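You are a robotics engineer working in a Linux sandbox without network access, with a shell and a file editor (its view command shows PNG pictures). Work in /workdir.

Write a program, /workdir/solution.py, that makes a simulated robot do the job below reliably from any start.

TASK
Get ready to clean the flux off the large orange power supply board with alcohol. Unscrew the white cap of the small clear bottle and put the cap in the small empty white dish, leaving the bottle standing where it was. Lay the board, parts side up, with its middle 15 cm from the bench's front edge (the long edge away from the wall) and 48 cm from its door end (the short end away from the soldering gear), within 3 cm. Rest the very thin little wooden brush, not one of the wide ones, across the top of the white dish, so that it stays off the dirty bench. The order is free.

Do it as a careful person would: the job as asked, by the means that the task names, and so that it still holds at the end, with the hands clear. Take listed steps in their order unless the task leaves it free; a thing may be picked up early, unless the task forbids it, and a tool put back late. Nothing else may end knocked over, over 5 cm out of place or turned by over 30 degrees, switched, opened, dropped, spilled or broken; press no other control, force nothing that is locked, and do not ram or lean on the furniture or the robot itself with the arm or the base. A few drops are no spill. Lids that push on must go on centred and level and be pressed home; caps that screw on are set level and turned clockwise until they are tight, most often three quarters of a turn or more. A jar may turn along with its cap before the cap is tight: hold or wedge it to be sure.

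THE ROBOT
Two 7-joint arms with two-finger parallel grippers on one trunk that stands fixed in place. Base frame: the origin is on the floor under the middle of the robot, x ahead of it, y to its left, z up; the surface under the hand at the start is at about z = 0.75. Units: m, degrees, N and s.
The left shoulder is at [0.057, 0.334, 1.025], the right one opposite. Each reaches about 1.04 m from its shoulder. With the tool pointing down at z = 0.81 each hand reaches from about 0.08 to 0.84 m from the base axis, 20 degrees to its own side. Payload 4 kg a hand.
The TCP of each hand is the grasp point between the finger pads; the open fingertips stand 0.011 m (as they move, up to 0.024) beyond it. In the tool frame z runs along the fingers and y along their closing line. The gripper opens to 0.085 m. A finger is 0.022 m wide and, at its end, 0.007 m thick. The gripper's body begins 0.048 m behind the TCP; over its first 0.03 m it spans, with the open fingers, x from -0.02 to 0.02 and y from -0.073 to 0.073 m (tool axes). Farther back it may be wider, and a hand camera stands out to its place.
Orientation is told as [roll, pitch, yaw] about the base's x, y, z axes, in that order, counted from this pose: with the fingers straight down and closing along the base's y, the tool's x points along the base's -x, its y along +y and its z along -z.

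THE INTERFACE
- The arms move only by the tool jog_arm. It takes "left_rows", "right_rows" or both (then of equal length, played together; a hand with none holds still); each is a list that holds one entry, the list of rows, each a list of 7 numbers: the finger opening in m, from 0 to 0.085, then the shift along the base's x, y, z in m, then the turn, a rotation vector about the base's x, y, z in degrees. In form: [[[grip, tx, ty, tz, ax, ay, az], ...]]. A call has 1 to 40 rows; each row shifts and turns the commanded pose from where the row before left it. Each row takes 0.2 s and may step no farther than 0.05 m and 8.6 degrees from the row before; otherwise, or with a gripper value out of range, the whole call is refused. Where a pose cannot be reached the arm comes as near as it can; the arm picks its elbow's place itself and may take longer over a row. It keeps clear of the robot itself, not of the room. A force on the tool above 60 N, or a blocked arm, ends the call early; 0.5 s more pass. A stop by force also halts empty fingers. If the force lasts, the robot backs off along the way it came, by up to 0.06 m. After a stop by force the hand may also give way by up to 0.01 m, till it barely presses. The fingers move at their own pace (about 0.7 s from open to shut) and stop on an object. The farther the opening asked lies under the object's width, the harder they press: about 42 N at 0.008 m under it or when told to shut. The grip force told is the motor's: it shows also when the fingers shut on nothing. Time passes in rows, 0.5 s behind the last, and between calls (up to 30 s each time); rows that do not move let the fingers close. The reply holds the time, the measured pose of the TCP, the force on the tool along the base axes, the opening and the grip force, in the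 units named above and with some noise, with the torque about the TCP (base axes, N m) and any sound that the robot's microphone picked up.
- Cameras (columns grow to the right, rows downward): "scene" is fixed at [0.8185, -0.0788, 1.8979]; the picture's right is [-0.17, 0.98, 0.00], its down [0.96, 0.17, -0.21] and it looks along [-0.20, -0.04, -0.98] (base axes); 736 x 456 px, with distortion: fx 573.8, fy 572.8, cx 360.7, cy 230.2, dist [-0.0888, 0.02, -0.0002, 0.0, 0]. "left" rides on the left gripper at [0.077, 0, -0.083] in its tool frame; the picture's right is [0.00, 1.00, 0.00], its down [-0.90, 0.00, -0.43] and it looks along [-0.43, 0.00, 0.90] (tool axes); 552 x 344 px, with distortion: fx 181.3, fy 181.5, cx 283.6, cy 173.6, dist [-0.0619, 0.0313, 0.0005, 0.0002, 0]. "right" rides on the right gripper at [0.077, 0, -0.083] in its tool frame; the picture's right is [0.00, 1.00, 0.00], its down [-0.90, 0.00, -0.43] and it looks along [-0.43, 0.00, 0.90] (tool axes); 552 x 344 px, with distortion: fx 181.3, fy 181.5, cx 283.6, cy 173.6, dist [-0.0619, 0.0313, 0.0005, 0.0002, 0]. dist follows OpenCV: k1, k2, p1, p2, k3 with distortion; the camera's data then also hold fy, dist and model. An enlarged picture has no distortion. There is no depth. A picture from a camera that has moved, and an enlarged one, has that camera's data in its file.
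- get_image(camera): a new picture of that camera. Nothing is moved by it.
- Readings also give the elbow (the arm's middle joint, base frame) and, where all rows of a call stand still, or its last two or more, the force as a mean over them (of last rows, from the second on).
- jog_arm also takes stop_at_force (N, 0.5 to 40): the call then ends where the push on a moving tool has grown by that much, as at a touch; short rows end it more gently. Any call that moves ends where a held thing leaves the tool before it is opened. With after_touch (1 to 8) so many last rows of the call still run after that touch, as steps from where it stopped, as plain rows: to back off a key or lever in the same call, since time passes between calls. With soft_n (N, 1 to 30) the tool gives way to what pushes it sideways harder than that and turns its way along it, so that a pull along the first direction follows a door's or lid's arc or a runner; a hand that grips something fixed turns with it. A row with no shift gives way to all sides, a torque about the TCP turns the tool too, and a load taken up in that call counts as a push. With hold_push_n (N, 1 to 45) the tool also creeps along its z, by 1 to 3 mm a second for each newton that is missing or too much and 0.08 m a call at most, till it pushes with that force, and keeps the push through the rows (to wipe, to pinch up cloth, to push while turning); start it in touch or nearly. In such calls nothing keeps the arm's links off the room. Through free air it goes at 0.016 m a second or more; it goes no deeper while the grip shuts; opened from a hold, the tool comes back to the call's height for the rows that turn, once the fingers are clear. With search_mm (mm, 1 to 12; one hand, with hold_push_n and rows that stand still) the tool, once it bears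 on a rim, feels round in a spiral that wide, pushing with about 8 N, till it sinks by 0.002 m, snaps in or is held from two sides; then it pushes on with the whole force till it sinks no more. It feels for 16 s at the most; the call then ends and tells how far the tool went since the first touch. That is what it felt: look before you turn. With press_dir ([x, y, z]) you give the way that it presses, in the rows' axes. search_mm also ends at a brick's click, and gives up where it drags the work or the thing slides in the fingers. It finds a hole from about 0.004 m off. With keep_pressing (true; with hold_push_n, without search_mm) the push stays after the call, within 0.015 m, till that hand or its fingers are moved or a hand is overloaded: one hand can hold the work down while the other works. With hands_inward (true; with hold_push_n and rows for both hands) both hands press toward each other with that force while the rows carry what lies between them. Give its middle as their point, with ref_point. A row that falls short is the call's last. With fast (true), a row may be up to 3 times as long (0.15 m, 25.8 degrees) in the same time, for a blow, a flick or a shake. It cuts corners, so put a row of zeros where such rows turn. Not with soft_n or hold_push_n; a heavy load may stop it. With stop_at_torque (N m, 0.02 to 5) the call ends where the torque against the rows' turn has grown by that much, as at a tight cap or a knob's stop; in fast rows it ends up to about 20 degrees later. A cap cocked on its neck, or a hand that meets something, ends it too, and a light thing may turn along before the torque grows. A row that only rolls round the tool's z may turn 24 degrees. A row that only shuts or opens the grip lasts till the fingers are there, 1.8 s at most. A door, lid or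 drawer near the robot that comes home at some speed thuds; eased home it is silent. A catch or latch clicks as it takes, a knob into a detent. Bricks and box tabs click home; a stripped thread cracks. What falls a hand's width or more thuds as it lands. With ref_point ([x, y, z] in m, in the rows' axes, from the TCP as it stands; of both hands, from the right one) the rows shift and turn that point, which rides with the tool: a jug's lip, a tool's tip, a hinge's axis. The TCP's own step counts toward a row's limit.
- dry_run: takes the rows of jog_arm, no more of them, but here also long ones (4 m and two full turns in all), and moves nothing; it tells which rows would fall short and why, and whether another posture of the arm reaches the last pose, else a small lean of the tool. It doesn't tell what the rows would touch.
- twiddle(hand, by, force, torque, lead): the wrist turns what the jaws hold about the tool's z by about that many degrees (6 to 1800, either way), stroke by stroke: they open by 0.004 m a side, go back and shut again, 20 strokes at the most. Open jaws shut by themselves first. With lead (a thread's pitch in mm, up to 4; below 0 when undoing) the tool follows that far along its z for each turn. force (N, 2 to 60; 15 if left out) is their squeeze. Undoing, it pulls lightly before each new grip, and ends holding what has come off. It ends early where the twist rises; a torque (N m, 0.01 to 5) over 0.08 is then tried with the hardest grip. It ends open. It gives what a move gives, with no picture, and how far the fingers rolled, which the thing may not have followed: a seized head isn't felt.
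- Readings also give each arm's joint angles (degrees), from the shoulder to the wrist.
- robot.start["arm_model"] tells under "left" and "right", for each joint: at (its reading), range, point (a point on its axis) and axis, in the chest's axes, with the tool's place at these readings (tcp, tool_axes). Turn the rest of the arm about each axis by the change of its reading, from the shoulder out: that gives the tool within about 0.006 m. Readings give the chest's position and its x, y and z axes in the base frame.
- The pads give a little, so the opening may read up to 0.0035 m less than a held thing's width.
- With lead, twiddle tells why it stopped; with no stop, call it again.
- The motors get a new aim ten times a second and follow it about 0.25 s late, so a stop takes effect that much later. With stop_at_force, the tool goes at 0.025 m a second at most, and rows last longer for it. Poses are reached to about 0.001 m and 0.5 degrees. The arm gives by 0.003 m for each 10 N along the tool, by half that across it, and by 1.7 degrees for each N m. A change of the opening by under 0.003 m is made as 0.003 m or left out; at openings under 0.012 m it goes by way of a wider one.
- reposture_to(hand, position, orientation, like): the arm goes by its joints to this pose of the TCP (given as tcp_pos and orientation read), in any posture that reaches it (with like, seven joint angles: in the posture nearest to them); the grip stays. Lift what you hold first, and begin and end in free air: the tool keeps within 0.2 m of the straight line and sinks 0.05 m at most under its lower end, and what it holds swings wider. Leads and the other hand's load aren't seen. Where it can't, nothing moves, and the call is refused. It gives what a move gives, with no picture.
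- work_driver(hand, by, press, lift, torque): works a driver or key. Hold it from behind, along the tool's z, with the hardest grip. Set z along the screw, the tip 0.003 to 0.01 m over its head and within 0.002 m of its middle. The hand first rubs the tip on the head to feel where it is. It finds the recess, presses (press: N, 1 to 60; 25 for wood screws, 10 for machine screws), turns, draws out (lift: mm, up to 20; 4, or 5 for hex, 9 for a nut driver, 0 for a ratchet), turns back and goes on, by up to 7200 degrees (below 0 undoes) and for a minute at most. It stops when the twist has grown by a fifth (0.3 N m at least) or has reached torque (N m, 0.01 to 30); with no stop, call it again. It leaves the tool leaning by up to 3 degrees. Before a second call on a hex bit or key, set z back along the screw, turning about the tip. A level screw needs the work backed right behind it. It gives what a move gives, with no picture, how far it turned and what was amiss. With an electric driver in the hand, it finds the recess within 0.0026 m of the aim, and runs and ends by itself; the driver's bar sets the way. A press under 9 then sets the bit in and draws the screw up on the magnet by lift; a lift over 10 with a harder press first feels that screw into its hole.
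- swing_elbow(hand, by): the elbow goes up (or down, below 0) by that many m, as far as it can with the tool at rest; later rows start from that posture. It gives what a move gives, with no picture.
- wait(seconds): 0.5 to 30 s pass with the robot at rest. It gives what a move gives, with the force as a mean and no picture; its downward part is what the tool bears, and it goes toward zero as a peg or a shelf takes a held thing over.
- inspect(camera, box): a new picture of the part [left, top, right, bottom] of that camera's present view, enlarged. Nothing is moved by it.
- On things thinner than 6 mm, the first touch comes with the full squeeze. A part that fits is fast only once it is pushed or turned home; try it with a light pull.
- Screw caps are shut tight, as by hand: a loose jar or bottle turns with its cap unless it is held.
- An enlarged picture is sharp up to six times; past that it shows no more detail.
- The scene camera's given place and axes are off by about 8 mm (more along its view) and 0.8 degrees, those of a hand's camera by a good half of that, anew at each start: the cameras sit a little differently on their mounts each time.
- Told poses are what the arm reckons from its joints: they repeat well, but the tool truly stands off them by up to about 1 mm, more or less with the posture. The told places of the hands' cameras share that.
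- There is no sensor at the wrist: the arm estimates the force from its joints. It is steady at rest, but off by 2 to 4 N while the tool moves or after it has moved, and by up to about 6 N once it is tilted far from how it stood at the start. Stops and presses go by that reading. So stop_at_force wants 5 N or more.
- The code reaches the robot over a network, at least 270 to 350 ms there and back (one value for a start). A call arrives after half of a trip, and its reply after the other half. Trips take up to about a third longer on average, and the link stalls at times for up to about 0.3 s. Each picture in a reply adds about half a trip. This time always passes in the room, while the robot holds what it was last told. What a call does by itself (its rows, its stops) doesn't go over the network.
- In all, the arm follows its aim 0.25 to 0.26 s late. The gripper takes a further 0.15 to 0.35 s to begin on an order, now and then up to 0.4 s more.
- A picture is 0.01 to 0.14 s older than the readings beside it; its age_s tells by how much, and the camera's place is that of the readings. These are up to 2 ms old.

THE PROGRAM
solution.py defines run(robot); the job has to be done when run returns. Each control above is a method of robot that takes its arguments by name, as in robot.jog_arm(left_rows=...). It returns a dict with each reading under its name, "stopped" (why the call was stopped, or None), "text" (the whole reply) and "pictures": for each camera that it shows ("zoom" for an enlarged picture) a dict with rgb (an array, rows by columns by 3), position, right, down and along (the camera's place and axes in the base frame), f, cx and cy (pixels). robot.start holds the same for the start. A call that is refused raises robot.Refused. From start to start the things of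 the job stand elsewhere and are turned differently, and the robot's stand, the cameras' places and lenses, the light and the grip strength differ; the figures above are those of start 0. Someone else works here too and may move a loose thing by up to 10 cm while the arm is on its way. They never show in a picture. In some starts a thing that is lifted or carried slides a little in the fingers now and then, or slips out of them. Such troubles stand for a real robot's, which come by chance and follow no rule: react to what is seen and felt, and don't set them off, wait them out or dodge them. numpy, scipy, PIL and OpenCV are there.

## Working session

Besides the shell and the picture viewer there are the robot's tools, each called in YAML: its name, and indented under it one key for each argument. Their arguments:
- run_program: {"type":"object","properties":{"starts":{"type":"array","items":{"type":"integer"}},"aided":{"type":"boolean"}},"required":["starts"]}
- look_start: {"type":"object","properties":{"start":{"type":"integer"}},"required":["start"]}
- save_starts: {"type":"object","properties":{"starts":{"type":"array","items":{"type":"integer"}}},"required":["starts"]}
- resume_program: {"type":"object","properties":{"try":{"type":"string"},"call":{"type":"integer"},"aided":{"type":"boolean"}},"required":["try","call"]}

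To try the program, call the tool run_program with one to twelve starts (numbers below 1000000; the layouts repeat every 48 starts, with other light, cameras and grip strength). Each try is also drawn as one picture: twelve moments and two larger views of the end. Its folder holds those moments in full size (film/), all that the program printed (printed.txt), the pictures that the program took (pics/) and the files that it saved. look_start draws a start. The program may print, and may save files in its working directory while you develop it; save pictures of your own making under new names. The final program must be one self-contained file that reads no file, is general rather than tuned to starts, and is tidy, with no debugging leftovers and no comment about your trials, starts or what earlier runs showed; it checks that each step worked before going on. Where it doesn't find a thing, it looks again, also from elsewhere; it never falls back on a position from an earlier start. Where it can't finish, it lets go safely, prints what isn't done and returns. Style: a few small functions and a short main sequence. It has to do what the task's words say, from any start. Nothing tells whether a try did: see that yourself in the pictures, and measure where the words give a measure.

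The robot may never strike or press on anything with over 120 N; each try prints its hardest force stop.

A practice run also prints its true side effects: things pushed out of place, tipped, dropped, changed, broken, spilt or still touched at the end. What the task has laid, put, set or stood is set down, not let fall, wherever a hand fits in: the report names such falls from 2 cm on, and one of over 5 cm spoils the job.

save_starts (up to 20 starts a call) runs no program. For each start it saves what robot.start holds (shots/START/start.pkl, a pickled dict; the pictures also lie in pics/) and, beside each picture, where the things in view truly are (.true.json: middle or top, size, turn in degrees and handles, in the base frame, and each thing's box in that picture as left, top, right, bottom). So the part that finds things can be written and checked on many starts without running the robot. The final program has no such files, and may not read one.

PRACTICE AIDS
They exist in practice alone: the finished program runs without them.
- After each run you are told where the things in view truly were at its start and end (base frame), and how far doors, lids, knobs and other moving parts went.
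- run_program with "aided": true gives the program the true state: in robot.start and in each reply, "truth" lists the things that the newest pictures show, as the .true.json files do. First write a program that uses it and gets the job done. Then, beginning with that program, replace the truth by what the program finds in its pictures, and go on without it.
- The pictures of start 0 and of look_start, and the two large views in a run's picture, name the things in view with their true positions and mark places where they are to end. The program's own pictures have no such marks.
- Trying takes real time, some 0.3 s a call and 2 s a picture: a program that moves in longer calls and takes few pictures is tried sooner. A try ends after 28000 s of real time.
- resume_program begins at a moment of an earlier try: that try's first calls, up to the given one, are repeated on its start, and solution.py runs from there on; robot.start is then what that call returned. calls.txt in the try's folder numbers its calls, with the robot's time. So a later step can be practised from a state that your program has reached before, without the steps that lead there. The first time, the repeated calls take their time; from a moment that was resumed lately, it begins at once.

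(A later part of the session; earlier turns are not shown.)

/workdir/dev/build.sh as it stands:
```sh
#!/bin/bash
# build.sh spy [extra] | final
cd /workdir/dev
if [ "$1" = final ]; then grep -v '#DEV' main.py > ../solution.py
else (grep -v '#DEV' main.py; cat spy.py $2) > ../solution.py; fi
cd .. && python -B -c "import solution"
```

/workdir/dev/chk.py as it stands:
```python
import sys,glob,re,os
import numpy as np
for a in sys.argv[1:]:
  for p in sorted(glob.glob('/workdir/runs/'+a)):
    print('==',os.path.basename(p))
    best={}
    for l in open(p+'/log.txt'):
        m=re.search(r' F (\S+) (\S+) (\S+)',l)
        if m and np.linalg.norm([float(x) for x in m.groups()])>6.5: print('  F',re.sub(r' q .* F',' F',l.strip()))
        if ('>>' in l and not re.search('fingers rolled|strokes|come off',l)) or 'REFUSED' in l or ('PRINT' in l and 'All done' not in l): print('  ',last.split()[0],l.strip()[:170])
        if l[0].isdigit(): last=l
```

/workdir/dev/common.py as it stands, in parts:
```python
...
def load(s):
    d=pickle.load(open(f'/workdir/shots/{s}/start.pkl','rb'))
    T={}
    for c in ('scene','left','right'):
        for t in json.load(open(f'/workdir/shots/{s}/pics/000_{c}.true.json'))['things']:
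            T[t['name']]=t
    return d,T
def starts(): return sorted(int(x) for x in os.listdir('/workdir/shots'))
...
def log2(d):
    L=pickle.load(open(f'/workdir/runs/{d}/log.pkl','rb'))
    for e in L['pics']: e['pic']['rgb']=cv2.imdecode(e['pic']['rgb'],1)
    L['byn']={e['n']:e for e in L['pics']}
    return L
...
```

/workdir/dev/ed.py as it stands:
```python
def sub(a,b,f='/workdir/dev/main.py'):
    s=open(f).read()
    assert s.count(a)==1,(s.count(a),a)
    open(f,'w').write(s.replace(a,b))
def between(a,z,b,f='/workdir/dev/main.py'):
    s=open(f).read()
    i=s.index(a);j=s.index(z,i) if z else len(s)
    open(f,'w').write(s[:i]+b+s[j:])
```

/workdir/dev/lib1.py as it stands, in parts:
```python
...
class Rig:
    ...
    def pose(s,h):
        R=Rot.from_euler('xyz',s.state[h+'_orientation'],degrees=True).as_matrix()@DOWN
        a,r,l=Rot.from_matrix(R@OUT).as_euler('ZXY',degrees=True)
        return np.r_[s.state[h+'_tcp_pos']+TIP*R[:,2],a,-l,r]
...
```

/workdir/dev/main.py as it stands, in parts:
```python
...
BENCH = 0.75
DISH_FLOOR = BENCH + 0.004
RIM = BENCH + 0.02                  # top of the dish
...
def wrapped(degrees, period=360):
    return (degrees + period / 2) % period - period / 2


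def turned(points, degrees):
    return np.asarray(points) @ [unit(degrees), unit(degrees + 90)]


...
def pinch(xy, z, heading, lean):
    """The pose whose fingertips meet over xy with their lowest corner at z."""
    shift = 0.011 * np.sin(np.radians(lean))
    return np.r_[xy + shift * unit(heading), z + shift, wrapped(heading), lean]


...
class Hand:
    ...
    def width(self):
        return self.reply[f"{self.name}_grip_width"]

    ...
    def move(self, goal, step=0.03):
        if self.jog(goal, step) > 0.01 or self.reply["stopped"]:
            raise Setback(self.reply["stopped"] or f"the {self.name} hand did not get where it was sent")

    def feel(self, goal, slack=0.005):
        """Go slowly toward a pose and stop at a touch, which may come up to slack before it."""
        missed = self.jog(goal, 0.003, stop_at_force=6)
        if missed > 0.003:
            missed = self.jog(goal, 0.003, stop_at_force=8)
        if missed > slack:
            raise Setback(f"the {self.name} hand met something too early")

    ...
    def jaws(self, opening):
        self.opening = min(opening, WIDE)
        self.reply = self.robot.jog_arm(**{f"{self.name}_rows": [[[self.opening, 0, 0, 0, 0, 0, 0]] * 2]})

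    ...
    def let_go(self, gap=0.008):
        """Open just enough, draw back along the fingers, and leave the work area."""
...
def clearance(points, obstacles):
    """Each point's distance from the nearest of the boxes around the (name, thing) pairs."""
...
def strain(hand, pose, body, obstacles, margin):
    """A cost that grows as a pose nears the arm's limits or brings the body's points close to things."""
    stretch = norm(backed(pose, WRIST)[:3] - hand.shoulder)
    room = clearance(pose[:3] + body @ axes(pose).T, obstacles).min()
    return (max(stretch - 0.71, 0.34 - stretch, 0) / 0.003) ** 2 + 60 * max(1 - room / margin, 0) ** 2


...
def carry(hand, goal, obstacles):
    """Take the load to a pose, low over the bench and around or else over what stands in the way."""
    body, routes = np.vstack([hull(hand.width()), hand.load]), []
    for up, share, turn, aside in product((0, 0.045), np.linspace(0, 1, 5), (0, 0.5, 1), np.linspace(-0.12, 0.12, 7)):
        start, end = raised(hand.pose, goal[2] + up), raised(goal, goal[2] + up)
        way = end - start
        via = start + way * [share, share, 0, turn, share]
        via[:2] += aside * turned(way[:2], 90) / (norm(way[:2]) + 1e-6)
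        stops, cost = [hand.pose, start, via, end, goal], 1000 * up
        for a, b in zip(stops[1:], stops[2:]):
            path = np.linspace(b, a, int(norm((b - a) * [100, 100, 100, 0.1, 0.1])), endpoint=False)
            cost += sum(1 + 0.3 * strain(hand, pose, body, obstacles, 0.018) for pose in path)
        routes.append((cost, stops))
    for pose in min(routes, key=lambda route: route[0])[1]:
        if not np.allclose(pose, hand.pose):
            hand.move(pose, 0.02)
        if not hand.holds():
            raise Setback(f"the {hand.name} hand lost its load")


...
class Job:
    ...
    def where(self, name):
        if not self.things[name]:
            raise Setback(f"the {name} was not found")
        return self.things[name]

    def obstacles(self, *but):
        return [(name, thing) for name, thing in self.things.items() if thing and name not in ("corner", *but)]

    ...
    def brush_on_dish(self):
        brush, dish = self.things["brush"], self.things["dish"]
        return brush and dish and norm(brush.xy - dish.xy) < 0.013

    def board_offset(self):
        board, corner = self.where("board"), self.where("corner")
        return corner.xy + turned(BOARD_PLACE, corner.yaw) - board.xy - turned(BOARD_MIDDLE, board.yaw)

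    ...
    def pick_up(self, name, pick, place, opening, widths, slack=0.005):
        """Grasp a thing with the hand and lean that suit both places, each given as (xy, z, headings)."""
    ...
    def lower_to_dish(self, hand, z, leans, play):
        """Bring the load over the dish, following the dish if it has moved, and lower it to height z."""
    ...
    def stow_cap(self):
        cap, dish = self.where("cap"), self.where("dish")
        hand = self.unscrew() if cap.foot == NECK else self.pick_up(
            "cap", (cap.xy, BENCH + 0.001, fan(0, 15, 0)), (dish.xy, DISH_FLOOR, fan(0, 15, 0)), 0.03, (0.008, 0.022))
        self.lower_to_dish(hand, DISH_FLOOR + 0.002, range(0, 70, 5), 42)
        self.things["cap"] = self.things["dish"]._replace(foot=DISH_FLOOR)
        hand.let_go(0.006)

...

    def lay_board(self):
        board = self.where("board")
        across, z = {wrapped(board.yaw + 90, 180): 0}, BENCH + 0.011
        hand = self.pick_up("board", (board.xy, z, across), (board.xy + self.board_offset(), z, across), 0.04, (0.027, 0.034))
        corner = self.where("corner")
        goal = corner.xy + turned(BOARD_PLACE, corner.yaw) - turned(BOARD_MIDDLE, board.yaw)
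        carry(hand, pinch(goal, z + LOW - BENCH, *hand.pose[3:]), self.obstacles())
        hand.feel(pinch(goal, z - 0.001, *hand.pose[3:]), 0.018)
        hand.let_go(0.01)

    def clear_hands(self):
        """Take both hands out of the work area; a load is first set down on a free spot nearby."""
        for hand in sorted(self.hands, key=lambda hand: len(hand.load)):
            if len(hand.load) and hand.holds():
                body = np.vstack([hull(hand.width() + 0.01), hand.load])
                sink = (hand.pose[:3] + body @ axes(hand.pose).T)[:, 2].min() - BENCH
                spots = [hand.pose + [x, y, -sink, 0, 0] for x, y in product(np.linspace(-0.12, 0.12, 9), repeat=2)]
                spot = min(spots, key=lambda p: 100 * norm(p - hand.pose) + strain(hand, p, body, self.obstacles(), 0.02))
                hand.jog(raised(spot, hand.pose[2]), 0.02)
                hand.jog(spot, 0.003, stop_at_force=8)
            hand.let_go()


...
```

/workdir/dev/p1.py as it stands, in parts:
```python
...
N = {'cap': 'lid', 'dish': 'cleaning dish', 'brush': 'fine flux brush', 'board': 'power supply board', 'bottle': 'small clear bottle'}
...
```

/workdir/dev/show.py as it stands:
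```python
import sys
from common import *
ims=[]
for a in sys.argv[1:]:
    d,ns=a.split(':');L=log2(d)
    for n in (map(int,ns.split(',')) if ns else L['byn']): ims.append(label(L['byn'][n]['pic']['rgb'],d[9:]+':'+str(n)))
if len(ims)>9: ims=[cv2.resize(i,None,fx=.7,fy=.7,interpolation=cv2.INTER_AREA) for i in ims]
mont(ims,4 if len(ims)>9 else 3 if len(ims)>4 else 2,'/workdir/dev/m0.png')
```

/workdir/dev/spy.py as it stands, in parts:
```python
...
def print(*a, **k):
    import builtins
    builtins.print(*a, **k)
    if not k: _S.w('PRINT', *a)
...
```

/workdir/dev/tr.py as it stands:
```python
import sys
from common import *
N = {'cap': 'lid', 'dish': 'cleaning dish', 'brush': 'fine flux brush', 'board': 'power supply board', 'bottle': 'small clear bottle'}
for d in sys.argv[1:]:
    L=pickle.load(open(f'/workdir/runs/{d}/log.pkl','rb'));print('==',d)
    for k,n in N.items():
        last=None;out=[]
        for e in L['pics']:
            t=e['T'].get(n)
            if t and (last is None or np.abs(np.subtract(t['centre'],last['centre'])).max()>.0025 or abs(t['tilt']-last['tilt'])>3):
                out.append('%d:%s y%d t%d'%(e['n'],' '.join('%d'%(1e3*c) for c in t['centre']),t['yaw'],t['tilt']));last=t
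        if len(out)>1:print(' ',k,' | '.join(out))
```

run_program:
  starts: [52,2,3,5,7,8,9,10]
  aided: true

```text
start 52: the program ran to its end; ended at 432 s after 154 calls; force stops 0; side effects: none; picture: runs/010_start52/film.png
truly, at the start (base frame, m): small clear bottle middle [0.7, 0.0, 0.78], turned -90.0 degrees; cleaning dish middle [0.945, -0.036, 0.76], turned -139.0 degrees; power supply board middle [0.894, -0.171, 0.761], turned 90.0 degrees; workbench front top [0.67, -0.22, 0.75], turned -90.0 degrees; fine flux brush middle [0.794, 0.189, 0.753], turned 95.0 degrees; lid middle [0.7, 0.0, 0.808], turned -90.0 degrees
truly, at the end (base frame, m): small clear bottle middle [0.7, 0.0, 0.78], turned -90.0 degrees; cleaning dish middle [0.944, -0.036, 0.76], turned -139.0 degrees; power supply board middle [0.701, -0.176, 0.761], turned 90.0 degrees; workbench front top [0.67, -0.22, 0.75], turned -90.0 degrees; fine flux brush middle [0.935, -0.037, 0.773], turned 138.0 degrees; soldering iron middle [0.918, -0.705, 0.789], turned 0.0 degrees; solder reel middle [0.886, -0.778, 0.761], turned 0.0 degrees; iron stand middle [0.929, -0.705, 0.779], turned -90.0 degrees
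truly, parts that move: narrow ribbon cable turns from -12 (shut) to 80 (open) degrees: 2 at the start, 2 to 2 on the way, 2 at the end; volume shaft turns from 0 (shut) to 270 (open) degrees: 0 at the start, 0 to 0 on the way, 0 at the end; wide ribbon cable turns from -12 (shut) to 80 (open) degrees: -0 at the start, -0 to -0 on the way, -0 at the end; tweezers leg turns from 0 (shut) to 4 (open) degrees: -0 at the start, -0 to -0 on the way, -0 at the end
While resting the brush across the dish: stopped in row 8 (left hand): the held thing left the tool; the commanded pose is now the measured one
All done.

start 2: the program ran to its end; ended at 448 s after 152 calls; force stops 0; side effects: none; picture: runs/010_start2/film.png
truly, at the start (base frame, m): small clear bottle middle [0.65, 0.0, 0.78], turned -90.0 degrees; cleaning dish middle [0.648, 0.174, 0.76], turned 30.0 degrees; power supply board middle [0.878, -0.023, 0.761], turned 90.0 degrees; workbench front top [0.62, -0.22, 0.75], turned -90.0 degrees; fine flux brush middle [0.744, -0.254, 0.753], turned 118.0 degrees; lid middle [0.65, 0.0, 0.808], turned -90.0 degrees
truly, at the end (base frame, m): small clear bottle middle [0.651, 0.0, 0.78], turned -90.0 degrees; cleaning dish middle [0.648, 0.174, 0.76], turned 30.0 degrees; power supply board middle [0.652, -0.178, 0.761], turned 90.0 degrees; workbench front top [0.62, -0.22, 0.75], turned -90.0 degrees; fine flux brush middle [0.642, 0.17, 0.773], turned -148.0 degrees; soldering iron middle [0.867, -0.705, 0.789], turned 0.0 degrees; solder reel middle [0.836, -0.778, 0.761], turned 0.0 degrees; iron stand middle [0.879, -0.705, 0.779], turned -90.0 degrees; player top cover middle [0.937, -0.47, 0.765], turned -95.0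 degrees; large cross screwdriver middle [0.874, -0.424, 0.795], turned -178.0 degrees
truly, parts that move: narrow ribbon cable turns from -12 (shut) to 80 (open) degrees: 2 at the start, 2 to 2 on the way, 2 at the end; volume shaft turns from 0 (shut) to 270 (open) degrees: 0 at the start, 0 to 0 on the way, 0 at the end; wide ribbon cable turns from -12 (shut) to 80 (open) degrees: -0 at the start, -0 to -0 on the way, -0 at the end; disc tray slides from 0 (shut) to 90 (open) mm: 0 at the start, 0 to 0 on the way, 0 at the end; tweezers leg turns from 0 (shut) to 4 (open) degrees: -0 at the start, -0 to -0 on the way, -0 at the end; meter dial turns from 0 (shut) to 180 (open) degrees: 90 at the start, 90 to 90 on the way, 90 at the end
While resting the brush across the dish: stopped in row 8 (right hand): the held thing left the tool; the commanded pose is now the measured one
All done.

start 3: the program ran to its end; ended at 369 s after 127 calls; force stops 0; side effects: none; picture: runs/010_start3/film.png
truly, at the start (base frame, m): small clear bottle middle [0.7, 0.05, 0.78], turned -90.0 degrees; cleaning dish middle [0.737, 0.277, 0.76], turned -95.0 degrees; power supply board middle [0.956, 0.086, 0.761], turned 90.0 degrees; workbench front top [0.67, -0.17, 0.75], turned -90.0 degrees; fine flux brush middle [0.652, 0.118, 0.753], turned -5.0 degrees; lid middle [0.7, 0.05, 0.808], turned -90.0 degrees
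truly, at the end (base frame, m): small clear bottle middle [0.7, 0.05, 0.78], turned -90.0 degrees; cleaning dish middle [0.737, 0.277, 0.76], turned -95.0 degrees; power supply board middle [0.702, -0.126, 0.761], turned 90.0 degrees; workbench front top [0.67, -0.17, 0.75], turned -90.0 degrees; fine flux brush middle [0.744, 0.276, 0.773], turned -4.0 degrees; soldering iron middle [0.917, -0.655, 0.789], turned 0.0 degrees; solder reel middle [0.886, -0.728, 0.761], turned 0.0 degrees; iron stand middle [0.929, -0.655, 0.779], turned -90.0 degrees
truly, parts that move: narrow ribbon cable turns from -12 (shut) to 80 (open) degrees: 2 at the start, 2 to 2 on the way, 2 at the end; wide ribbon cable turns from -12 (shut) to 80 (open) degrees: -0 at the start, -0 to -0 on the way, -0 at the end; volume shaft turns from 0 (shut) to 270 (open) degrees: 0 at the start, 0 to 0 on the way, 0 at the end; tweezers leg turns from 0 (shut) to 4 (open) degrees: -0 at the start, -0 to -0 on the way, -0 at the end; meter dial turns from 0 (shut) to 180 (open) degrees: 90 at the start, 90 to 90 on the way, 90 at the end; disc tray slides from 0 (shut) to 90 (open) mm: 0 at the start, 0 to 0 on the way, 0 at the end
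All done.

start 5: the program ran to its end; ended at 443 s after 151 calls; force stops 0; side effects: tweezers tipped; tweezers was pushed out of place; picture: runs/010_start5/film.png
truly, at the start (base frame, m): small clear bottle middle [0.7, 0.05, 0.78], turned -90.0 degrees; cleaning dish middle [0.777, 0.203, 0.76], turned 1.0 degrees; power supply board middle [0.916, -0.105, 0.762], turned 90.0 degrees; workbench front top [0.67, -0.17, 0.75], turned -90.0 degrees; fine flux brush middle [0.611, 0.123, 0.753], turned 149.0 degrees; lid middle [0.7, 0.05, 0.808], turned -90.0 degrees
truly, at the end (base frame, m): small clear bottle middle [0.7, 0.05, 0.78], turned -90.0 degrees; cleaning dish middle [0.777, 0.203, 0.76], turned 1.0 degrees; power supply board middle [0.703, -0.127, 0.761], turned 91.0 degrees; workbench front top [0.67, -0.17, 0.75], turned -90.0 degrees; fine flux brush middle [0.772, 0.202, 0.773], turned -179.0 degrees; soldering iron middle [0.917, -0.655, 0.789], turned 0.0 degrees; solder reel middle [0.886, -0.728, 0.761], turned 0.0 degrees; iron stand middle [0.929, -0.655, 0.779], turned -90.0 degrees
truly, parts that move: narrow ribbon cable turns from -12 (shut) to 80 (open) degrees: 2 at the start, 2 to 2 on the way, 2 at the end; wide ribbon cable turns from -12 (shut) to 80 (open) degrees: -0 at the start, -0 to -0 on the way, -0 at the end; volume shaft turns from 0 (shut) to 270 (open) degrees: 0 at the start, 0 to 0 on the way, 0 at the end; tweezers leg turns from 0 (shut) to 4 (open) degrees: -0 at the start, -0 to -0 on the way, -0 at the end; meter dial turns from 0 (shut) to 180 (open) degrees: 90 at the start, 90 to 90 on the way, 90 at the end
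While laying the board in its place: stopped in row 4 (right hand): the held thing left the tool; the commanded pose is now the measured one
All done.

start 7: the program ran to its end; ended at 366 s after 128 calls; force stops 0; side effects: none; picture: runs/010_start7/film.png
truly, at the start (base frame, m): small clear bottle middle [0.65, 0.0, 0.78], turned -90.0 degrees; cleaning dish middle [0.777, 0.248, 0.76], turned -30.0 degrees; power supply board middle [0.904, 0.023, 0.761], turned 90.0 degrees; workbench front top [0.62, -0.22, 0.75], turned -90.0 degrees; fine flux brush middle [0.727, 0.108, 0.753], turned -78.0 degrees; lid middle [0.65, 0.0, 0.808], turned -90.0 degrees
truly, at the end (base frame, m): small clear bottle middle [0.65, 0.0, 0.78], turned -90.0 degrees; cleaning dish middle [0.777, 0.248, 0.76], turned -30.0 degrees; power supply board middle [0.652, -0.178, 0.761], turned 90.0 degrees; workbench front top [0.62, -0.22, 0.75], turned -90.0 degrees; fine flux brush middle [0.784, 0.244, 0.773], turned -30.0 degrees; soldering iron middle [0.867, -0.705, 0.789], turned 0.0 degrees; solder reel middle [0.836, -0.778, 0.761], turned 0.0 degrees; iron stand middle [0.879, -0.705, 0.779], turned -90.0 degrees; player top cover middle [0.937, -0.47, 0.765], turned -95.0 degrees; large cross screwdriver middle [0.874, -0.424, 0.795], turned -178.0 degrees
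truly, parts that move: narrow ribbon cable turns from -12 (shut) to 80 (open) degrees: 2 at the start, 2 to 2 on the way, 2 at the end; wide ribbon cable turns from -12 (shut) to 80 (open) degrees: -0 at the start, -0 to -0 on the way, -0 at the end; disc tray slides from 0 (shut) to 90 (open) mm: 0 at the start, 0 to 0 on the way, 0 at the end; volume shaft turns from 0 (shut) to 270 (open) degrees: 0 at the start, 0 to 0 on the way, 0 at the end; tweezers leg turns from 0 (shut) to 4 (open) degrees: -0 at the start, -0 to -0 on the way, -0 at the end; front ribbon cable turns from -12 (shut) to 80 (open) degrees: -0 at the start, -0 to -0 on the way, -0 at the end
All done.

start 8: the program ran to its end; ended at 362 s after 128 calls; force stops 0; side effects: none; picture: runs/010_start8/film.png
truly, at the start (base frame, m): small clear bottle middle [0.65, 0.05, 0.78], turned -90.0 degrees; cleaning dish middle [0.626, 0.237, 0.76], turned 93.0 degrees; power supply board middle [0.897, 0.084, 0.761], turned 90.0 degrees; workbench front top [0.62, -0.17, 0.75], turned -90.0 degrees; fine flux brush middle [0.601, 0.117, 0.753], turned -161.0 degrees; lid middle [0.65, 0.05, 0.808], turned -90.0 degrees
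truly, at the end (base frame, m): small clear bottle middle [0.651, 0.049, 0.78], turned -90.0 degrees; cleaning dish middle [0.626, 0.236, 0.76], turned 94.0 degrees; power supply board middle [0.651, -0.126, 0.761], turned 90.0 degrees; workbench front top [0.62, -0.17, 0.75], turned -90.0 degrees; fine flux brush middle [0.621, 0.236, 0.773], turned -176.0 degrees; soldering iron middle [0.867, -0.655, 0.789], turned 0.0 degrees; solder reel middle [0.836, -0.728, 0.761], turned 0.0 degrees; iron stand middle [0.879, -0.655, 0.779], turned -90.0 degrees; iron cord middle [0.84, -0.822, 0.755]; brass wool tip cleaner middle [0.94, -0.728, 0.763], turned -90.0 degrees
truly, parts that move: narrow ribbon cable turns from -12 (shut) to 80 (open) degrees: 2 at the start, 2 to 2 on the way, 2 at the end; wide ribbon cable turns from -12 (shut) to 80 (open) degrees: -0 at the start, -0 to -0 on the way, -0 at the end; volume shaft turns from 0 (shut) to 270 (open) degrees: 0 at the start, 0 to 0 on the way, 0 at the end; tweezers leg turns from 0 (shut) to 4 (open) degrees: -0 at the start, -0 to -0 on the way, -0 at the end; meter dial turns from 0 (shut) to 180 (open) degrees: 90 at the start, 90 to 90 on the way, 90 at the end; disc tray slides from 0 (shut) to 90 (open) mm: 0 at the start, 0 to 0 on the way, 0 at the end
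All done.

start 9: the program ran to its end; ended at 368 s after 128 calls; force stops 0; side effects: none; picture: runs/010_start9/film.png
truly, at the start (base frame, m): small clear bottle middle [0.7, 0.05, 0.78], turned -90.0 degrees; cleaning dish middle [0.675, 0.134, 0.76], turned -148.0 degrees; power supply board middle [0.909, 0.015, 0.761], turned 90.0 degrees; workbench front top [0.67, -0.17, 0.75], turned -90.0 degrees; fine flux brush middle [0.564, 0.055, 0.753], turned 81.0 degrees; lid middle [0.7, 0.05, 0.808], turned -90.0 degrees
truly, at the end (base frame, m): small clear bottle middle [0.7, 0.05, 0.78], turned -90.0 degrees; cleaning dish middle [0.675, 0.134, 0.76], turned -148.0 degrees; power supply board middle [0.702, -0.126, 0.761], turned 90.0 degrees; workbench front top [0.67, -0.17, 0.75], turned -90.0 degrees; fine flux brush middle [0.673, 0.137, 0.773], turned 122.0 degrees; soldering iron middle [0.917, -0.655, 0.789], turned 0.0 degrees; solder reel middle [0.886, -0.728, 0.761], turned 0.0 degrees; iron stand middle [0.929, -0.655, 0.779], turned -90.0 degrees
truly, parts that move: narrow ribbon cable turns from -12 (shut) to 80 (open) degrees: 2 at the start, 2 to 2 on the way, 2 at the end; wide ribbon cable turns from -12 (shut) to 80 (open) degrees: -0 at the start, -0 to -0 on the way, -0 at the end; volume shaft turns from 0 (shut) to 270 (open) degrees: 0 at the start, 0 to 0 on the way, 0 at the end; tweezers leg turns from 0 (shut) to 4 (open) degrees: -0 at the start, -0 to -0 on the way, -0 at the end
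All done.

start 10: the program ran to its end; ended at 488 s after 172 calls; force stops 0; side effects: none; picture: runs/010_start10/film.png
truly, at the start (base frame, m): small clear bottle middle [0.65, 0.0, 0.78], turned -90.0 degrees; cleaning dish middle [0.538, 0.086, 0.76], turned 41.0 degrees; power supply board middle [0.891, 0.045, 0.761], turned 90.0 degrees; workbench front top [0.62, -0.22, 0.75], turned -90.0 degrees; fine flux brush middle [0.743, 0.151, 0.753], turned 34.0 degrees; lid middle [0.65, 0.0, 0.808], turned -90.0 degrees
truly, at the end (base frame, m): small clear bottle middle [0.65, 0.0, 0.78], turned -90.0 degrees; cleaning dish middle [0.537, 0.085, 0.76], turned 41.0 degrees; power supply board middle [0.651, -0.178, 0.761], turned 90.0 degrees; workbench front top [0.62, -0.22, 0.75], turned -90.0 degrees; fine flux brush middle [0.54, 0.08, 0.773], turned -50.0 degrees; soldering iron middle [0.867, -0.705, 0.789], turned 0.0 degrees; solder reel middle [0.836, -0.778, 0.761], turned 0.0 degrees; iron stand middle [0.879, -0.705, 0.779], turned -90.0 degrees; player top cover middle [0.937, -0.47, 0.765], turned -95.0 degrees; large cross screwdriver middle [0.874, -0.424, 0.795], turned -178.0 degrees
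truly, parts that move: narrow ribbon cable turns from -12 (shut) to 80 (open) degrees: 2 at the start, 2 to 2 on the way, 2 at the end; volume shaft turns from 0 (shut) to 270 (open) degrees: 0 at the start, 0 to 0 on the way, 0 at the end; wide ribbon cable turns from -12 (shut) to 80 (open) degrees: -0 at the start, -0 to -0 on the way, -0 at the end; disc tray slides from 0 (shut) to 90 (open) mm: 0 at the start, 0 to 0 on the way, 0 at the end; tweezers leg turns from 0 (shut) to 4 (open) degrees: -0 at the start, -0 to -0 on the way, -0 at the end
While resting the brush across the dish: the brush is not where the survey showed it
While resting the brush across the dish: stopped in row 1 (left hand): the held thing left the tool; the commanded pose is now the measured one
All done.
```

```bash
cd /workdir/dev && python chk.py '010*' | cut -c1-130; python tr.py 010_start52 010_start2 010_start5 010_start10; sed -n '/^107 /,/^140 /p' ../runs/010_start5/log.txt | grep -vE "reach 0.27|find (cap|brush)" | sed 's/ q .* F/ F/' | cut -c1-150; ls ../runs/010_start5 ../runs/010_start5/film
```

```text
== 010_start10
   77 PRINT While resting the brush across the dish: the brush is not where the survey showed it
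   101 >> stopped in row 1 (left hand): the held thing left the tool; the commanded pose is now the measured one
   101 PRINT While resting the brush across the dish: stopped in row 1 (left hand): the held thing left the tool; the commanded po
   155 >> stopped in row 13 (left hand): the force on the tool changed by as much as was asked; the commanded pose now lies on the
   156 >> stopped in row 3 (left hand): the force on the tool changed by as much as was asked; the commanded pose now lies on the 
== 010_start2
   82 >> stopped in row 8 (right hand): the held thing left the tool; the commanded pose is now the measured one
   82 PRINT While resting the brush across the dish: stopped in row 8 (right hand): the held thing left the tool; the commanded po
== 010_start3
== 010_start5
   110 >> stopped in row 4 (right hand): the held thing left the tool; the commanded pose is now the measured one
   110 PRINT While laying the board in its place: stopped in row 4 (right hand): the held thing left the tool; the commanded pose 
== 010_start52
   82 >> stopped in row 8 (left hand): the held thing left the tool; the commanded pose is now the measured one
   82 PRINT While resting the brush across the dish: stopped in row 8 (left hand): the held thing left the tool; the commanded pos
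   137 >> stopped in row 13 (right hand): the force on the tool changed by as much as was asked; the commanded pose now lies on th
   138 >> stopped in row 2 (right hand): the force on the tool changed by as much as was asked; the commanded pose now lies on the
== 010_start7
== 010_start8
== 010_start9
   112 >> stopped in row 13 (left hand): the force on the tool changed by as much as was asked; the commanded pose now lies on the
== 010_start52
  cap 4:700 0 808 y-90 t0 | 41:696 2 808 y-90 t0 | 56:919 -13 799 y43 t60 | 73:945 -35 763 y48 t90 | 126:943 -38 763 y49 t90
  brush 4:794 189 753 y95 t0 | 90:835 102 753 y120 t90 | 108:910 -8 789 y139 t90 | 119:935 -37 773 y138 t117
  board 4:894 -171 761 y90 t0 | 146:701 -176 761 y90 t0
  bottle 4:700 0 780 y-90 t0 | 41:696 2 780 y-90 t0 | 56:700 0 780 y-90 t0
== 010_start2
  cap 4:650 0 808 y-90 t0 | 56:627 209 791 y26 t0 | 66:649 175 759 y25 t0
  brush 4:744 -254 753 y118 t0 | 90:695 -179 753 y132 t180 | 108:609 150 790 y-148 t180 | 118:642 170 773 y-148 t180
  board 4:878 -23 761 y90 t0 | 144:652 -178 761 y90 t0
== 010_start5
  cap 4:700 50 808 y-90 t0 | 56:738 201 793 y89 t6 | 66:779 203 759 y89 t0
  brush 4:611 123 753 y149 t0 | 84:731 202 789 y-179 t0 | 94:772 202 773 y-179 t0
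  board 4:916 -105 762 y90 t1 | 118:866 -104 761 y91 t0 | 143:703 -127 761 y91 t0
== 010_start10
  cap 4:650 0 808 y-90 t0 | 56:510 116 792 y37 t1 | 66:537 84 759 y36 t0
  brush 4:743 151 753 y34 t0 | 78:800 164 753 y34 t0 | 85:811 167 753 y34 t0 | 109:802 163 753 y34 t90 | 127:515 111 790 y-50 t91 | 137:540 80 773 y-50 t90
  board 4:891 45 761 y90 t0 | 164:651 -178 761 y90 t0
107 jog_ r t327 [0.9086, -0.0933, 0.768] h-0.2 l34.9 r0.2 F -4 1 -1 g0.0396/0 n14 sf
108 jog_ r t329 [0.9085, -0.0932, 0.768] h-0.2 l34.9 r0.2 F -4 1 -0 g0.0308/37 n2 
109 jog_ r t333 [0.9085, -0.0935, 0.8044] h-0.1 l34.8 r0.2 F -3 1 -2 g0.0308/37 n2 
110 jog_ r t335 [0.8411, -0.1, 0.8052] h-0.1 l35.0 r0.2 F -2 1 0 g0.0000/30 n6 
    >> stopped in row 4 (right hand): the held thing left the tool; the commanded pose is now the measured one
PRINT While laying the board in its place: stopped in row 4 (right hand): the held thing left the tool; the commanded pose is now the measured one
111 jog_ r t337 [0.8409, -0.1001, 0.8053] h-0.2 l34.9 r0.2 F -3 0 0 g0.0081/0 n2 
112 jog_ r t338 [0.8172, -0.1, 0.8379] h-0.2 l34.9 r0.2 F -3 2 -1 g0.0081/0 n4 
113 jog_ r t340 [0.7722, -0.1001, 0.9038] h-0.2 l35.0 r0.2 F -3 1 -0 g0.0081/0 n3 
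114 jog_ r t341 [0.7722, -0.0999, 0.9031] h-0.2 l34.9 r0.2 F -4 1 -0 g0.0081/0 n1 
115 jog_ r t343 [0.7722, -0.0999, 0.9032] h-0.2 l34.9 r0.2 F -3 1 -0 g0.0852/0 n2 
116 repo r t348 [0.6503, -0.62, 1.0503] h-24.7 l50.1 r0.1 F -4 1 -1 g0.0852/0  
117 repo l t352 [0.5402, 0.2399, 1.0456] h0.0 l12.1 r0.2 F 2 0 -2 g0.0848/0  
119 repo l t355 [0.7159, 0.24, 1.0148] h0.1 l29.7 r-0.1 F 1 -0 -2 g0.0848/0  
121 repo l t359 [0.6501, 0.6196, 1.0496] h25.1 l50.1 r0.1 F -0 -1 -3 g0.0848/0  
122 repo r t363 [0.5401, -0.1002, 1.0457] h0.1 l12.2 r0.0 F -1 -2 -0 g0.0852/0  
124 repo r t366 [0.7158, -0.1004, 1.015] h-0.1 l29.9 r-0.1 F -4 1 -1 g0.0852/0  
126 repo r t371 [0.6495, -0.6204, 1.05] h-24.9 l49.9 r0.3 F -5 2 -1 g0.0852/0  
127 repo r t388 [0.8146, -0.0929, 0.8897] h1.0 l24.9 r0.3 F -3 1 -0 g0.0852/0  
   find board pic 128 foot 0.750 reach 0.02 [ 0.8531 -0.092 ] yaw 90 score 0.75 err [0.9 0.9]
129 jog_ r t391 [0.8414, -0.0921, 0.8023] h-0.0 l25.1 r0.2 F -2 0 -0 g0.0400/0 n4 
   find board pic 130 foot 0.750 reach 0.02 [ 0.8526 -0.092 ] yaw 91 score 0.68 err [0.4 0.9]
131 jog_ r t395 [0.8579, -0.0916, 0.7657] h1.0 l25.1 r0.2 F -3 -0 1 g0.0400/0 n14 sf
132 jog_ r t397 [0.8578, -0.0917, 0.7659] h1.0 l25.1 r0.2 F -3 -1 0 g0.0308/36 n2 
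133 jog_ r t400 [0.8573, -0.0914, 0.8032] h1.0 l25.0 r0.3 F -2 0 -2 g0.0308/37 n2 
134 jog_ r t403 [0.6939, -0.115, 0.8024] h1.1 l25.0 r-0.1 F -2 0 -1 g0.0308/37 n9 
135 jog_ r t406 [0.6941, -0.1152, 0.7657] h1.0 l25.1 r0.1 F -2 0 2 g0.0308/36 n13 sf
136 jog_ r t408 [0.6942, -0.1151, 0.765] h1.0 l25.1 r0.1 F -3 0 -0 g0.0412/0 n2 
137 jog_ r t410 [0.6769, -0.1159, 0.8013] h0.9 l25.1 r0.1 F -4 -0 0 g0.0412/0 n5 
138 jog_ r t411 [0.6427, -0.1165, 0.8743] h1.0 l25.2 r0.1 F -2 1 -2 g0.0412/0 n3 
139 jog_ r t412 [0.6429, -0.1165, 0.89] h1.0 l25.1 r0.0 F -2 1 -1 g0.0412/0 n1 
140 jog_ r t414 [0.6432, -0.1163, 0.8905] h1.0 l25.1 r0.0 F -3 0 -0 g0.0852/0 n2 
../runs/010_start5:
calls.txt
film
film.png
log.pkl
log.txt
pics
printed.txt
solution.py

../runs/010_start5/film:
00_0s.png
01_26s.png
02_44s.png
03_62s.png
04_88s.png
05_118s.png
06_174s.png
07_210s.png
08_259s.png
09_320s.png
10_388s.png
11_443s.png
```

View /workdir/runs/010_start5/film.png

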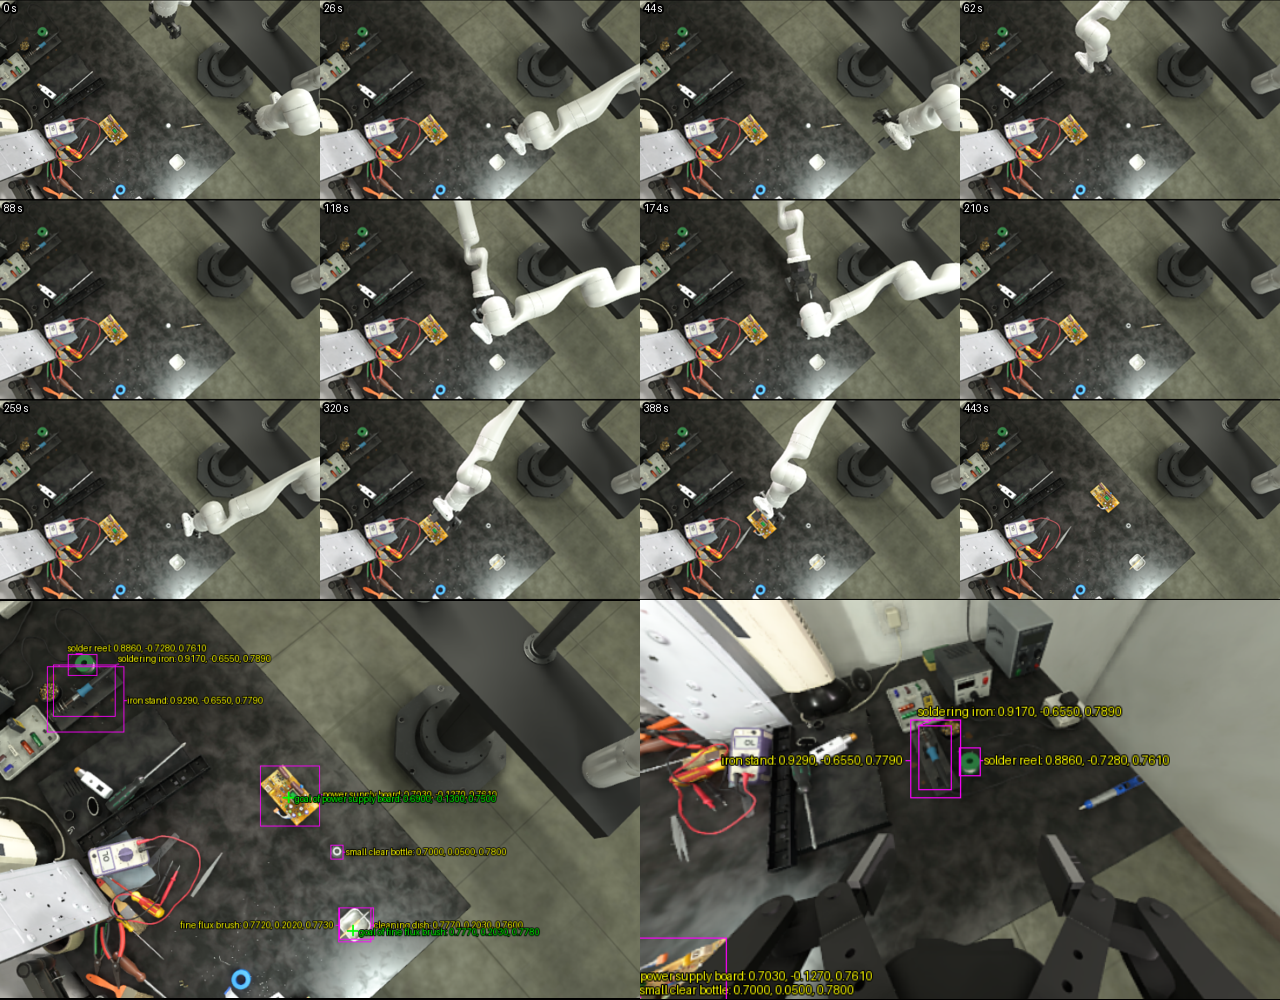

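```bash
cd /workdir/dev && python - <<'E'
from common import *
for d in ('010_start5','010_start3'):
    L=log2(d);last={}
    for e in L['pics']:
        for k,t in e['T'].items():
            if 'tweez' in k and (k not in last or np.abs(np.subtract(t['centre'],last[k])).max()>.002):
                print(d,e['n'],{a:b for a,b in t.items() if a not in('box',)});last[k]=t['centre']
    print([e['n'] for e in L['pics'] if e['kind']=='inspect'])
E
python show.py 010_start5:31,101,125 010_start3:31
```

```text
010_start5 19 {'name': 'tweezers leg', 'centre': [1.014, -0.091, 0.755], 'moves': 'turns', 'axis': [0.12, -0.99, 0.0], 'pivot': [1.055, -0.085, 0.752], 'now': -0.0, 'shut_open': [0.0, 4.0]}
010_start5 19 {'name': 'steel tweezers', 'centre': [1.003, -0.092, 0.751], 'size': [0.125, 0.01, 0.005], 'yaw': -173.0, 'tilt': 2, 'foot_top_z': [0.747, 0.755]}
010_start5 125 {'name': 'steel tweezers', 'centre': [0.965, -0.108, 0.756], 'size': [0.125, 0.01, 0.005], 'yaw': -165.0, 'tilt': 178, 'foot_top_z': [0.751, 0.761]}
010_start5 125 {'name': 'tweezers leg', 'centre': [0.975, -0.105, 0.751], 'moves': 'turns', 'axis': [-0.26, 0.97, 0.0], 'pivot': [1.016, -0.094, 0.751], 'now': -0.0, 'shut_open': [0.0, 4.0]}
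[14, 16, 29, 31, 34, 36, 41, 43, 56, 66, 68, 71, 73, 76, 78, 84, 94, 96, 99, 101, 104, 106, 118, 120, 123, 125, 128, 130, 143, 145, 148, 150]
010_start3 19 {'name': 'tweezers leg', 'centre': [1.014, -0.091, 0.755], 'moves': 'turns', 'axis': [0.12, -0.99, 0.0], 'pivot': [1.055, -0.085, 0.751], 'now': -0.0, 'shut_open': [0.0, 4.0]}
010_start3 19 {'name': 'steel tweezers', 'centre': [1.003, -0.092, 0.751], 'size': [0.125, 0.01, 0.005], 'yaw': -173.0, 'tilt': 2, 'foot_top_z': [0.746, 0.755]}
[14, 16, 29, 31, 34, 36, 41, 43, 56, 66, 68, 71, 73, 76, 78, 83, 93, 95, 98, 100, 103, 105, 119, 121, 124, 126]
```

View /workdir/dev/m0.png

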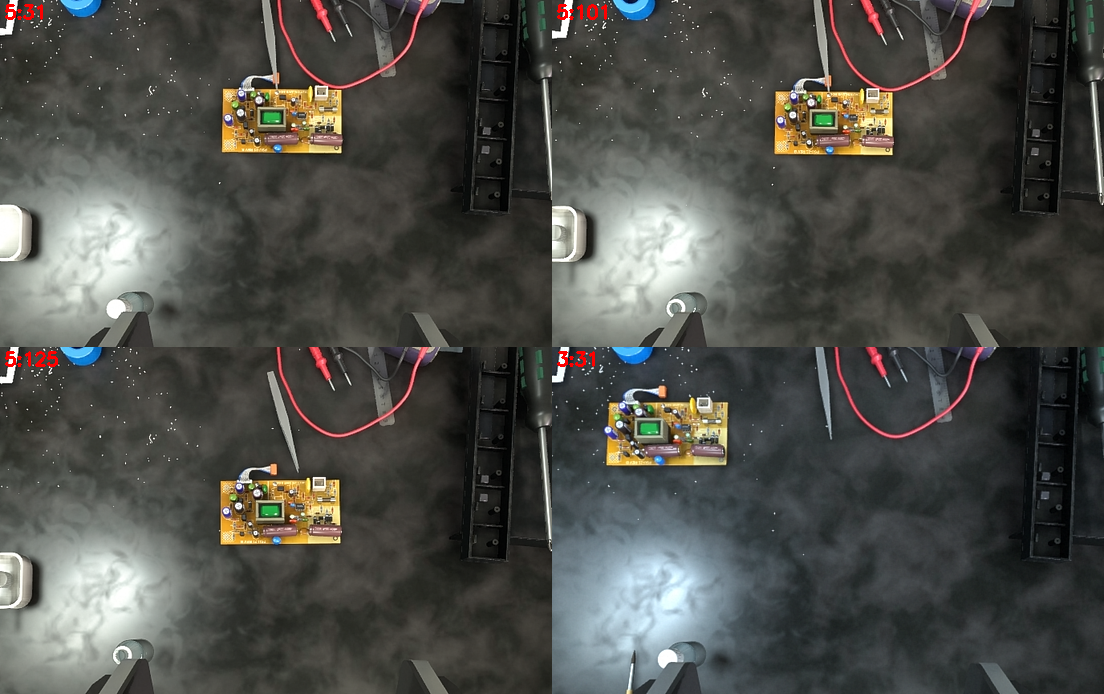

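```bash
cd /workdir/dev && grep -E "^(153|155|156|157|158) |find board pic 15[24]" ../runs/010_start10/log.txt | sed 's/ q .* F/ F/'; grep -E "^(135|137|138|139|140) |find board pic 13[0-9]" ../runs/010_start52/log.txt | sed 's/ q .* F/ F/';  grep -E "^(110|112|113|114) " ../runs/010_start9/log.txt | sed 's/ q .* F/ F/'; python - <<'E'
from common import *
from p1 import N
import numpy as np
o=[]
for s in starts():
    d,T=load(s)
    c=lambda n:np.array(T[N[n]]['centre'])
    b=c('bottle');f=lambda v:'%4d %4d'%tuple(1e3*v[:2])
    o.append('%2d B%s t%d D%s r%d'%(s,f(c('board')-b),T[N['board']]['tilt'],f(c('dish')-b),1e3*np.linalg.norm(c('dish')[:2]-[.06,.33])))
for i in range(0,38,3):print(' | '.join(o[i:i+3]))
E
```

```text
153 jog_ l t443 [0.7927, -0.0847, 0.8042] h0.1 l35.1 r0.0 F 1 -1 -3 g0.0308/34 n9 
155 jog_ l t450 [0.6452, -0.1672, 0.7735] h0.2 l35.4 r-0.2 F 3 -1 -0 g0.0308/34 n13 sf
156 jog_ l t451 [0.6448, -0.1673, 0.7735] h-0.2 l35.2 r-0.2 F 2 -0 0 g0.0308/34 n3 sf
157 jog_ l t453 [0.6447, -0.1674, 0.7734] h-0.3 l34.7 r-0.1 F -0 0 -1 g0.0413/0 n2 
158 jog_ l t454 [0.6212, -0.1664, 0.8063] h-0.3 l34.7 r-0.1 F 0 -2 1 g0.0413/0 n4 
   find board pic 131 foot 0.750 reach 0.02 [ 0.8815 -0.1604] yaw 90 score 0.67 err [ 1.1 -0.7]
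135 jog_ r t390 [0.8372, -0.162, 0.803] h-0.2 l24.8 r0.1 F -0 -0 0 g0.0308/29 n3 
137 jog_ r t396 [0.6926, -0.1649, 0.7696] h-0.2 l25.2 r0.0 F 1 0 0 g0.0308/29 n13 sf
138 jog_ r t397 [0.6929, -0.1646, 0.7696] h0.2 l25.2 r0.0 F 2 -1 1 g0.0308/29 n2 sf
139 jog_ r t399 [0.6921, -0.1652, 0.7696] h0.2 l25.2 r0.0 F 1 -1 0 g0.0413/0 n2 
140 jog_ r t401 [0.6749, -0.1648, 0.8055] h0.2 l25.2 r0.0 F 2 0 -2 g0.0413/0 n5 
110 jog_ l t324 [0.8516, -0.0082, 0.8053] h-0.2 l39.8 r0.0 F 2 -1 -1 g0.0308/34 n4 
112 jog_ l t330 [0.6959, -0.1151, 0.7682] h0.1 l40.1 r-0.1 F 0 -0 2 g0.0308/34 n13 sf
113 jog_ l t332 [0.696, -0.1151, 0.7683] h0.1 l40.1 r0.0 F 0 -0 2 g0.0412/0 n2 
114 jog_ l t334 [0.67, -0.1149, 0.7989] h0.0 l40.1 r-0.1 F 0 0 -0 g0.0412/0 n5 
 0 B 230   23 t0 D -15   90 r543 |  1 B 264  -48 t0 D  99   38 r777 |  2 B 227  -23 t0 D  -2  174 r608
 3 B 256   35 t0 D  37  227 r679 |  4 B 194 -171 t0 D 245  -36 r957 |  5 B 216 -155 t1 D  77  153 r728
 6 B 184 -182 t0 D 356  -13 r928 |  7 B 254   23 t0 D 127  248 r721 |  8 B 247   34 t0 D -24  187 r573
 9 B 209  -35 t0 D -24   84 r645 | 10 B 241   45 t0 D-111   86 r536 | 11 B 213  -89 t1 D -12  123 r598
12 B 203  -98 t0 D 143   98 r816 | 13 B 178 -183 t0 D 102  242 r698 | 14 B 208  -42 t0 D  69  144 r673
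15 B 209 -146 t0 D  47  213 r598 | 16 B 225  -97 t1 D  53  146 r669 | 17 B 207 -134 t0 D 231   14 r880
18 B 189  -74 t0 D 257  121 r872 | 19 B 289  -48 t0 D 110  183 r658 | 20 B 190  -56 t0 D -65  -10 r643
21 B 237  -15 t0 D -84    2 r576 | 22 B 250  -29 t0 D-120   82 r492 | 23 B 260  -75 t0 D 244   64 r899
24 B 187 -187 t0 D 231  -61 r889 | 25 B 259  -53 t0 D  18  266 r609 | 26 B 206  -52 t0 D  10   94 r615
27 B 278  -63 t0 D 137 -143 r841 | 28 B 269  -68 t0 D  86  132 r740 | 29 B 188 -164 t0 D-111  107 r461
30 B 213  -78 t0 D  14  100 r599 | 31 B 185 -190 t0 D 127   -3 r706 | 32 B 267   -9 t0 D  80  158 r674
33 B 197  -75 t0 D  56  113 r657 | 34 B 235  -66 t0 D  88  184 r729 | 35 B 237   36 t0 D  50  230 r641
36 B 195  -69 t0 D 229  108 r837 | 37 B 222  -48 t0 D 213   73 r890
```

```bash
cd /workdir/dev && python - <<'E'
from ed import *
sub('product((0, 0.045), np','product((0, 0.025), np')
between('    def lay_board(','    def clear_hands','''    def lay_board(self):
        board, z = self.where("board"), BENCH + 0.011
        goal, across = board.xy + self.board_offset(), {wrapped(board.yaw + 90, 180): 0}
        hand = self.pick_up("board", (board.xy, z, across), (goal, z, across), 0.04, (0.027, 0.034))
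        # Tools may lie on the board's far edge: it is drawn out from under them before it is lifted.
        drawn = [hand.pose + [-way, 0, 0.002, 0, 0] for way in (0.03, 0.02, 0.01, 0)]
        hand.move(drawn[-1])
        hand.move(min(drawn, key=lambda pose: strain(hand, pose, hand.load, self.obstacles(), 0.004)), 0.003)
        carry(hand, pinch(goal, z + 0.02, *hand.pose[3:]), self.obstacles())
        hand.feel(pinch(goal, z - 0.001, *hand.pose[3:]), 0.022)
        hand.let_go(0.01)

''')
sub('''        self.lower_to_dish(hand, DISH_FLOOR + 0.002, range(0, 70, 5), 42)
''','''        leans = [lean for lean in range(0, 70, 5) if abs(lean - hand.pose[4]) < 52]     # tilted more, it would topple
        self.lower_to_dish(hand, DISH_FLOOR + 0.002, leans, 42)
''')
sub('''        brush, dish = self.things["brush"], self.things["dish"]
        return brush and dish and norm(brush.xy - dish.xy) < 0.013
''','''        brush, dish = self.things["brush"], self.things["dish"]
        if not (brush and dish and norm(brush.xy - dish.xy) < 0.013):
            return False
        ends = np.insert(brush.xy + turned([(-0.044, 0), (0.044, 0)], brush.yaw), 2, RIM, axis=1)
        return clearance(ends, [("dish", dish)]).min() > 0.001
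''')
E
cat > fault.py <<'E'


# ---- fault injection: let the load fall once
_jog, _take = Hand.jog, Job.take
_F = dict(name=None, done=set())
def _ftake(self, hand, name):
    _take(self, hand, name); _F['name'] = name; _F['job'] = self; _F['way'] = 0
    _F.setdefault('rng', np.random.default_rng(int(self.robot.start['pictures']['scene']['rgb'].sum())))
    _F['at'] = _F['rng'].uniform(*FAULTS.get(name, (0, 0)))
def _fjog(self, goal, step=0.03, **o):
    n = _F['name']
    if len(self.load) and n in FAULTS and n not in _F['done'] and step == 0.02:
        d = _F['job'].things['dish'].xy
        for p in np.linspace(self.pose, goal, 60):
            if norm(p[:2] - d) < _F['at']:
                _F['done'].add(n); _jog(self, p, step); w = self.width()
                self.jaws(w + 0.01); self.jaws(0); print('FAULT', n, np.round(p, 3))
                self.reply['stopped'] = 'fault'
                return 0.05
    return _jog(self, goal, step, **o)
Hand.jog, Job.take = _fjog, _ftake
E
export OMP_NUM_THREADS=1 OPENBLAS_NUM_THREADS=1; python p2.py | sed 's/ st / /g' | grep -E "^(4|6|23|37|24|17|18|27|12) "; ./build.sh spy
```

```text
4 |  l-31/50 0.728 0.66 c  8 z 73 |  l-43/60 0.705 0.67 c 17 z 46 |    r0/25 0.706 0.52 c 40 z 35 t13
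6 |  l-35/50 0.706 0.60 c  7 z 73 |  l-47/60 0.709 0.53 c 16 z 46 |    r0/10 0.707 0.54 c 76 z 32 t14
12 |   l27/30 0.728 0.66 c  8 z 73 |   l27/30 0.711 0.60 c 16 z 42 |    r0/30 0.712 0.49 c 39 z 36 t11
17 |  l-42/35 0.717 0.64 c  8 z 73 |  l-42/35 0.712 0.37 c 17 z 43 |    r0/20 0.707 0.50 c 31 z 34 t14
18 |   l-4/35 0.702 0.65 c  7 z 73 |    r8/60 0.706 0.50 c  8 z 46 |    r0/20 0.710 0.50 c 25 z 34 t12
23 |  l-40/45 0.713 0.63 c  8 z 73 |  l-40/45 0.709 0.38 c 16 z 44 |    l0/50 0.704 0.55 c  8 z 39 t15
24 |  l-28/35 0.707 0.66 c  8 z 73 |  l-28/35 0.707 0.46 c 17 z 43 |    r0/20 0.687 0.52 c 24 z 34 t14
27 |    l2/30 0.712 0.66 c  7 z 73 |    l2/30 0.712 0.57 c 17 z 42 |    r0/45 0.707 0.41 c  6 z 63 t13
37 |   l-9/35 0.728 0.67 c  8 z 73 |    r3/55 0.707 0.60 c 13 z 46 |    r0/40 0.705 0.45 c  1 z 38 t12
```

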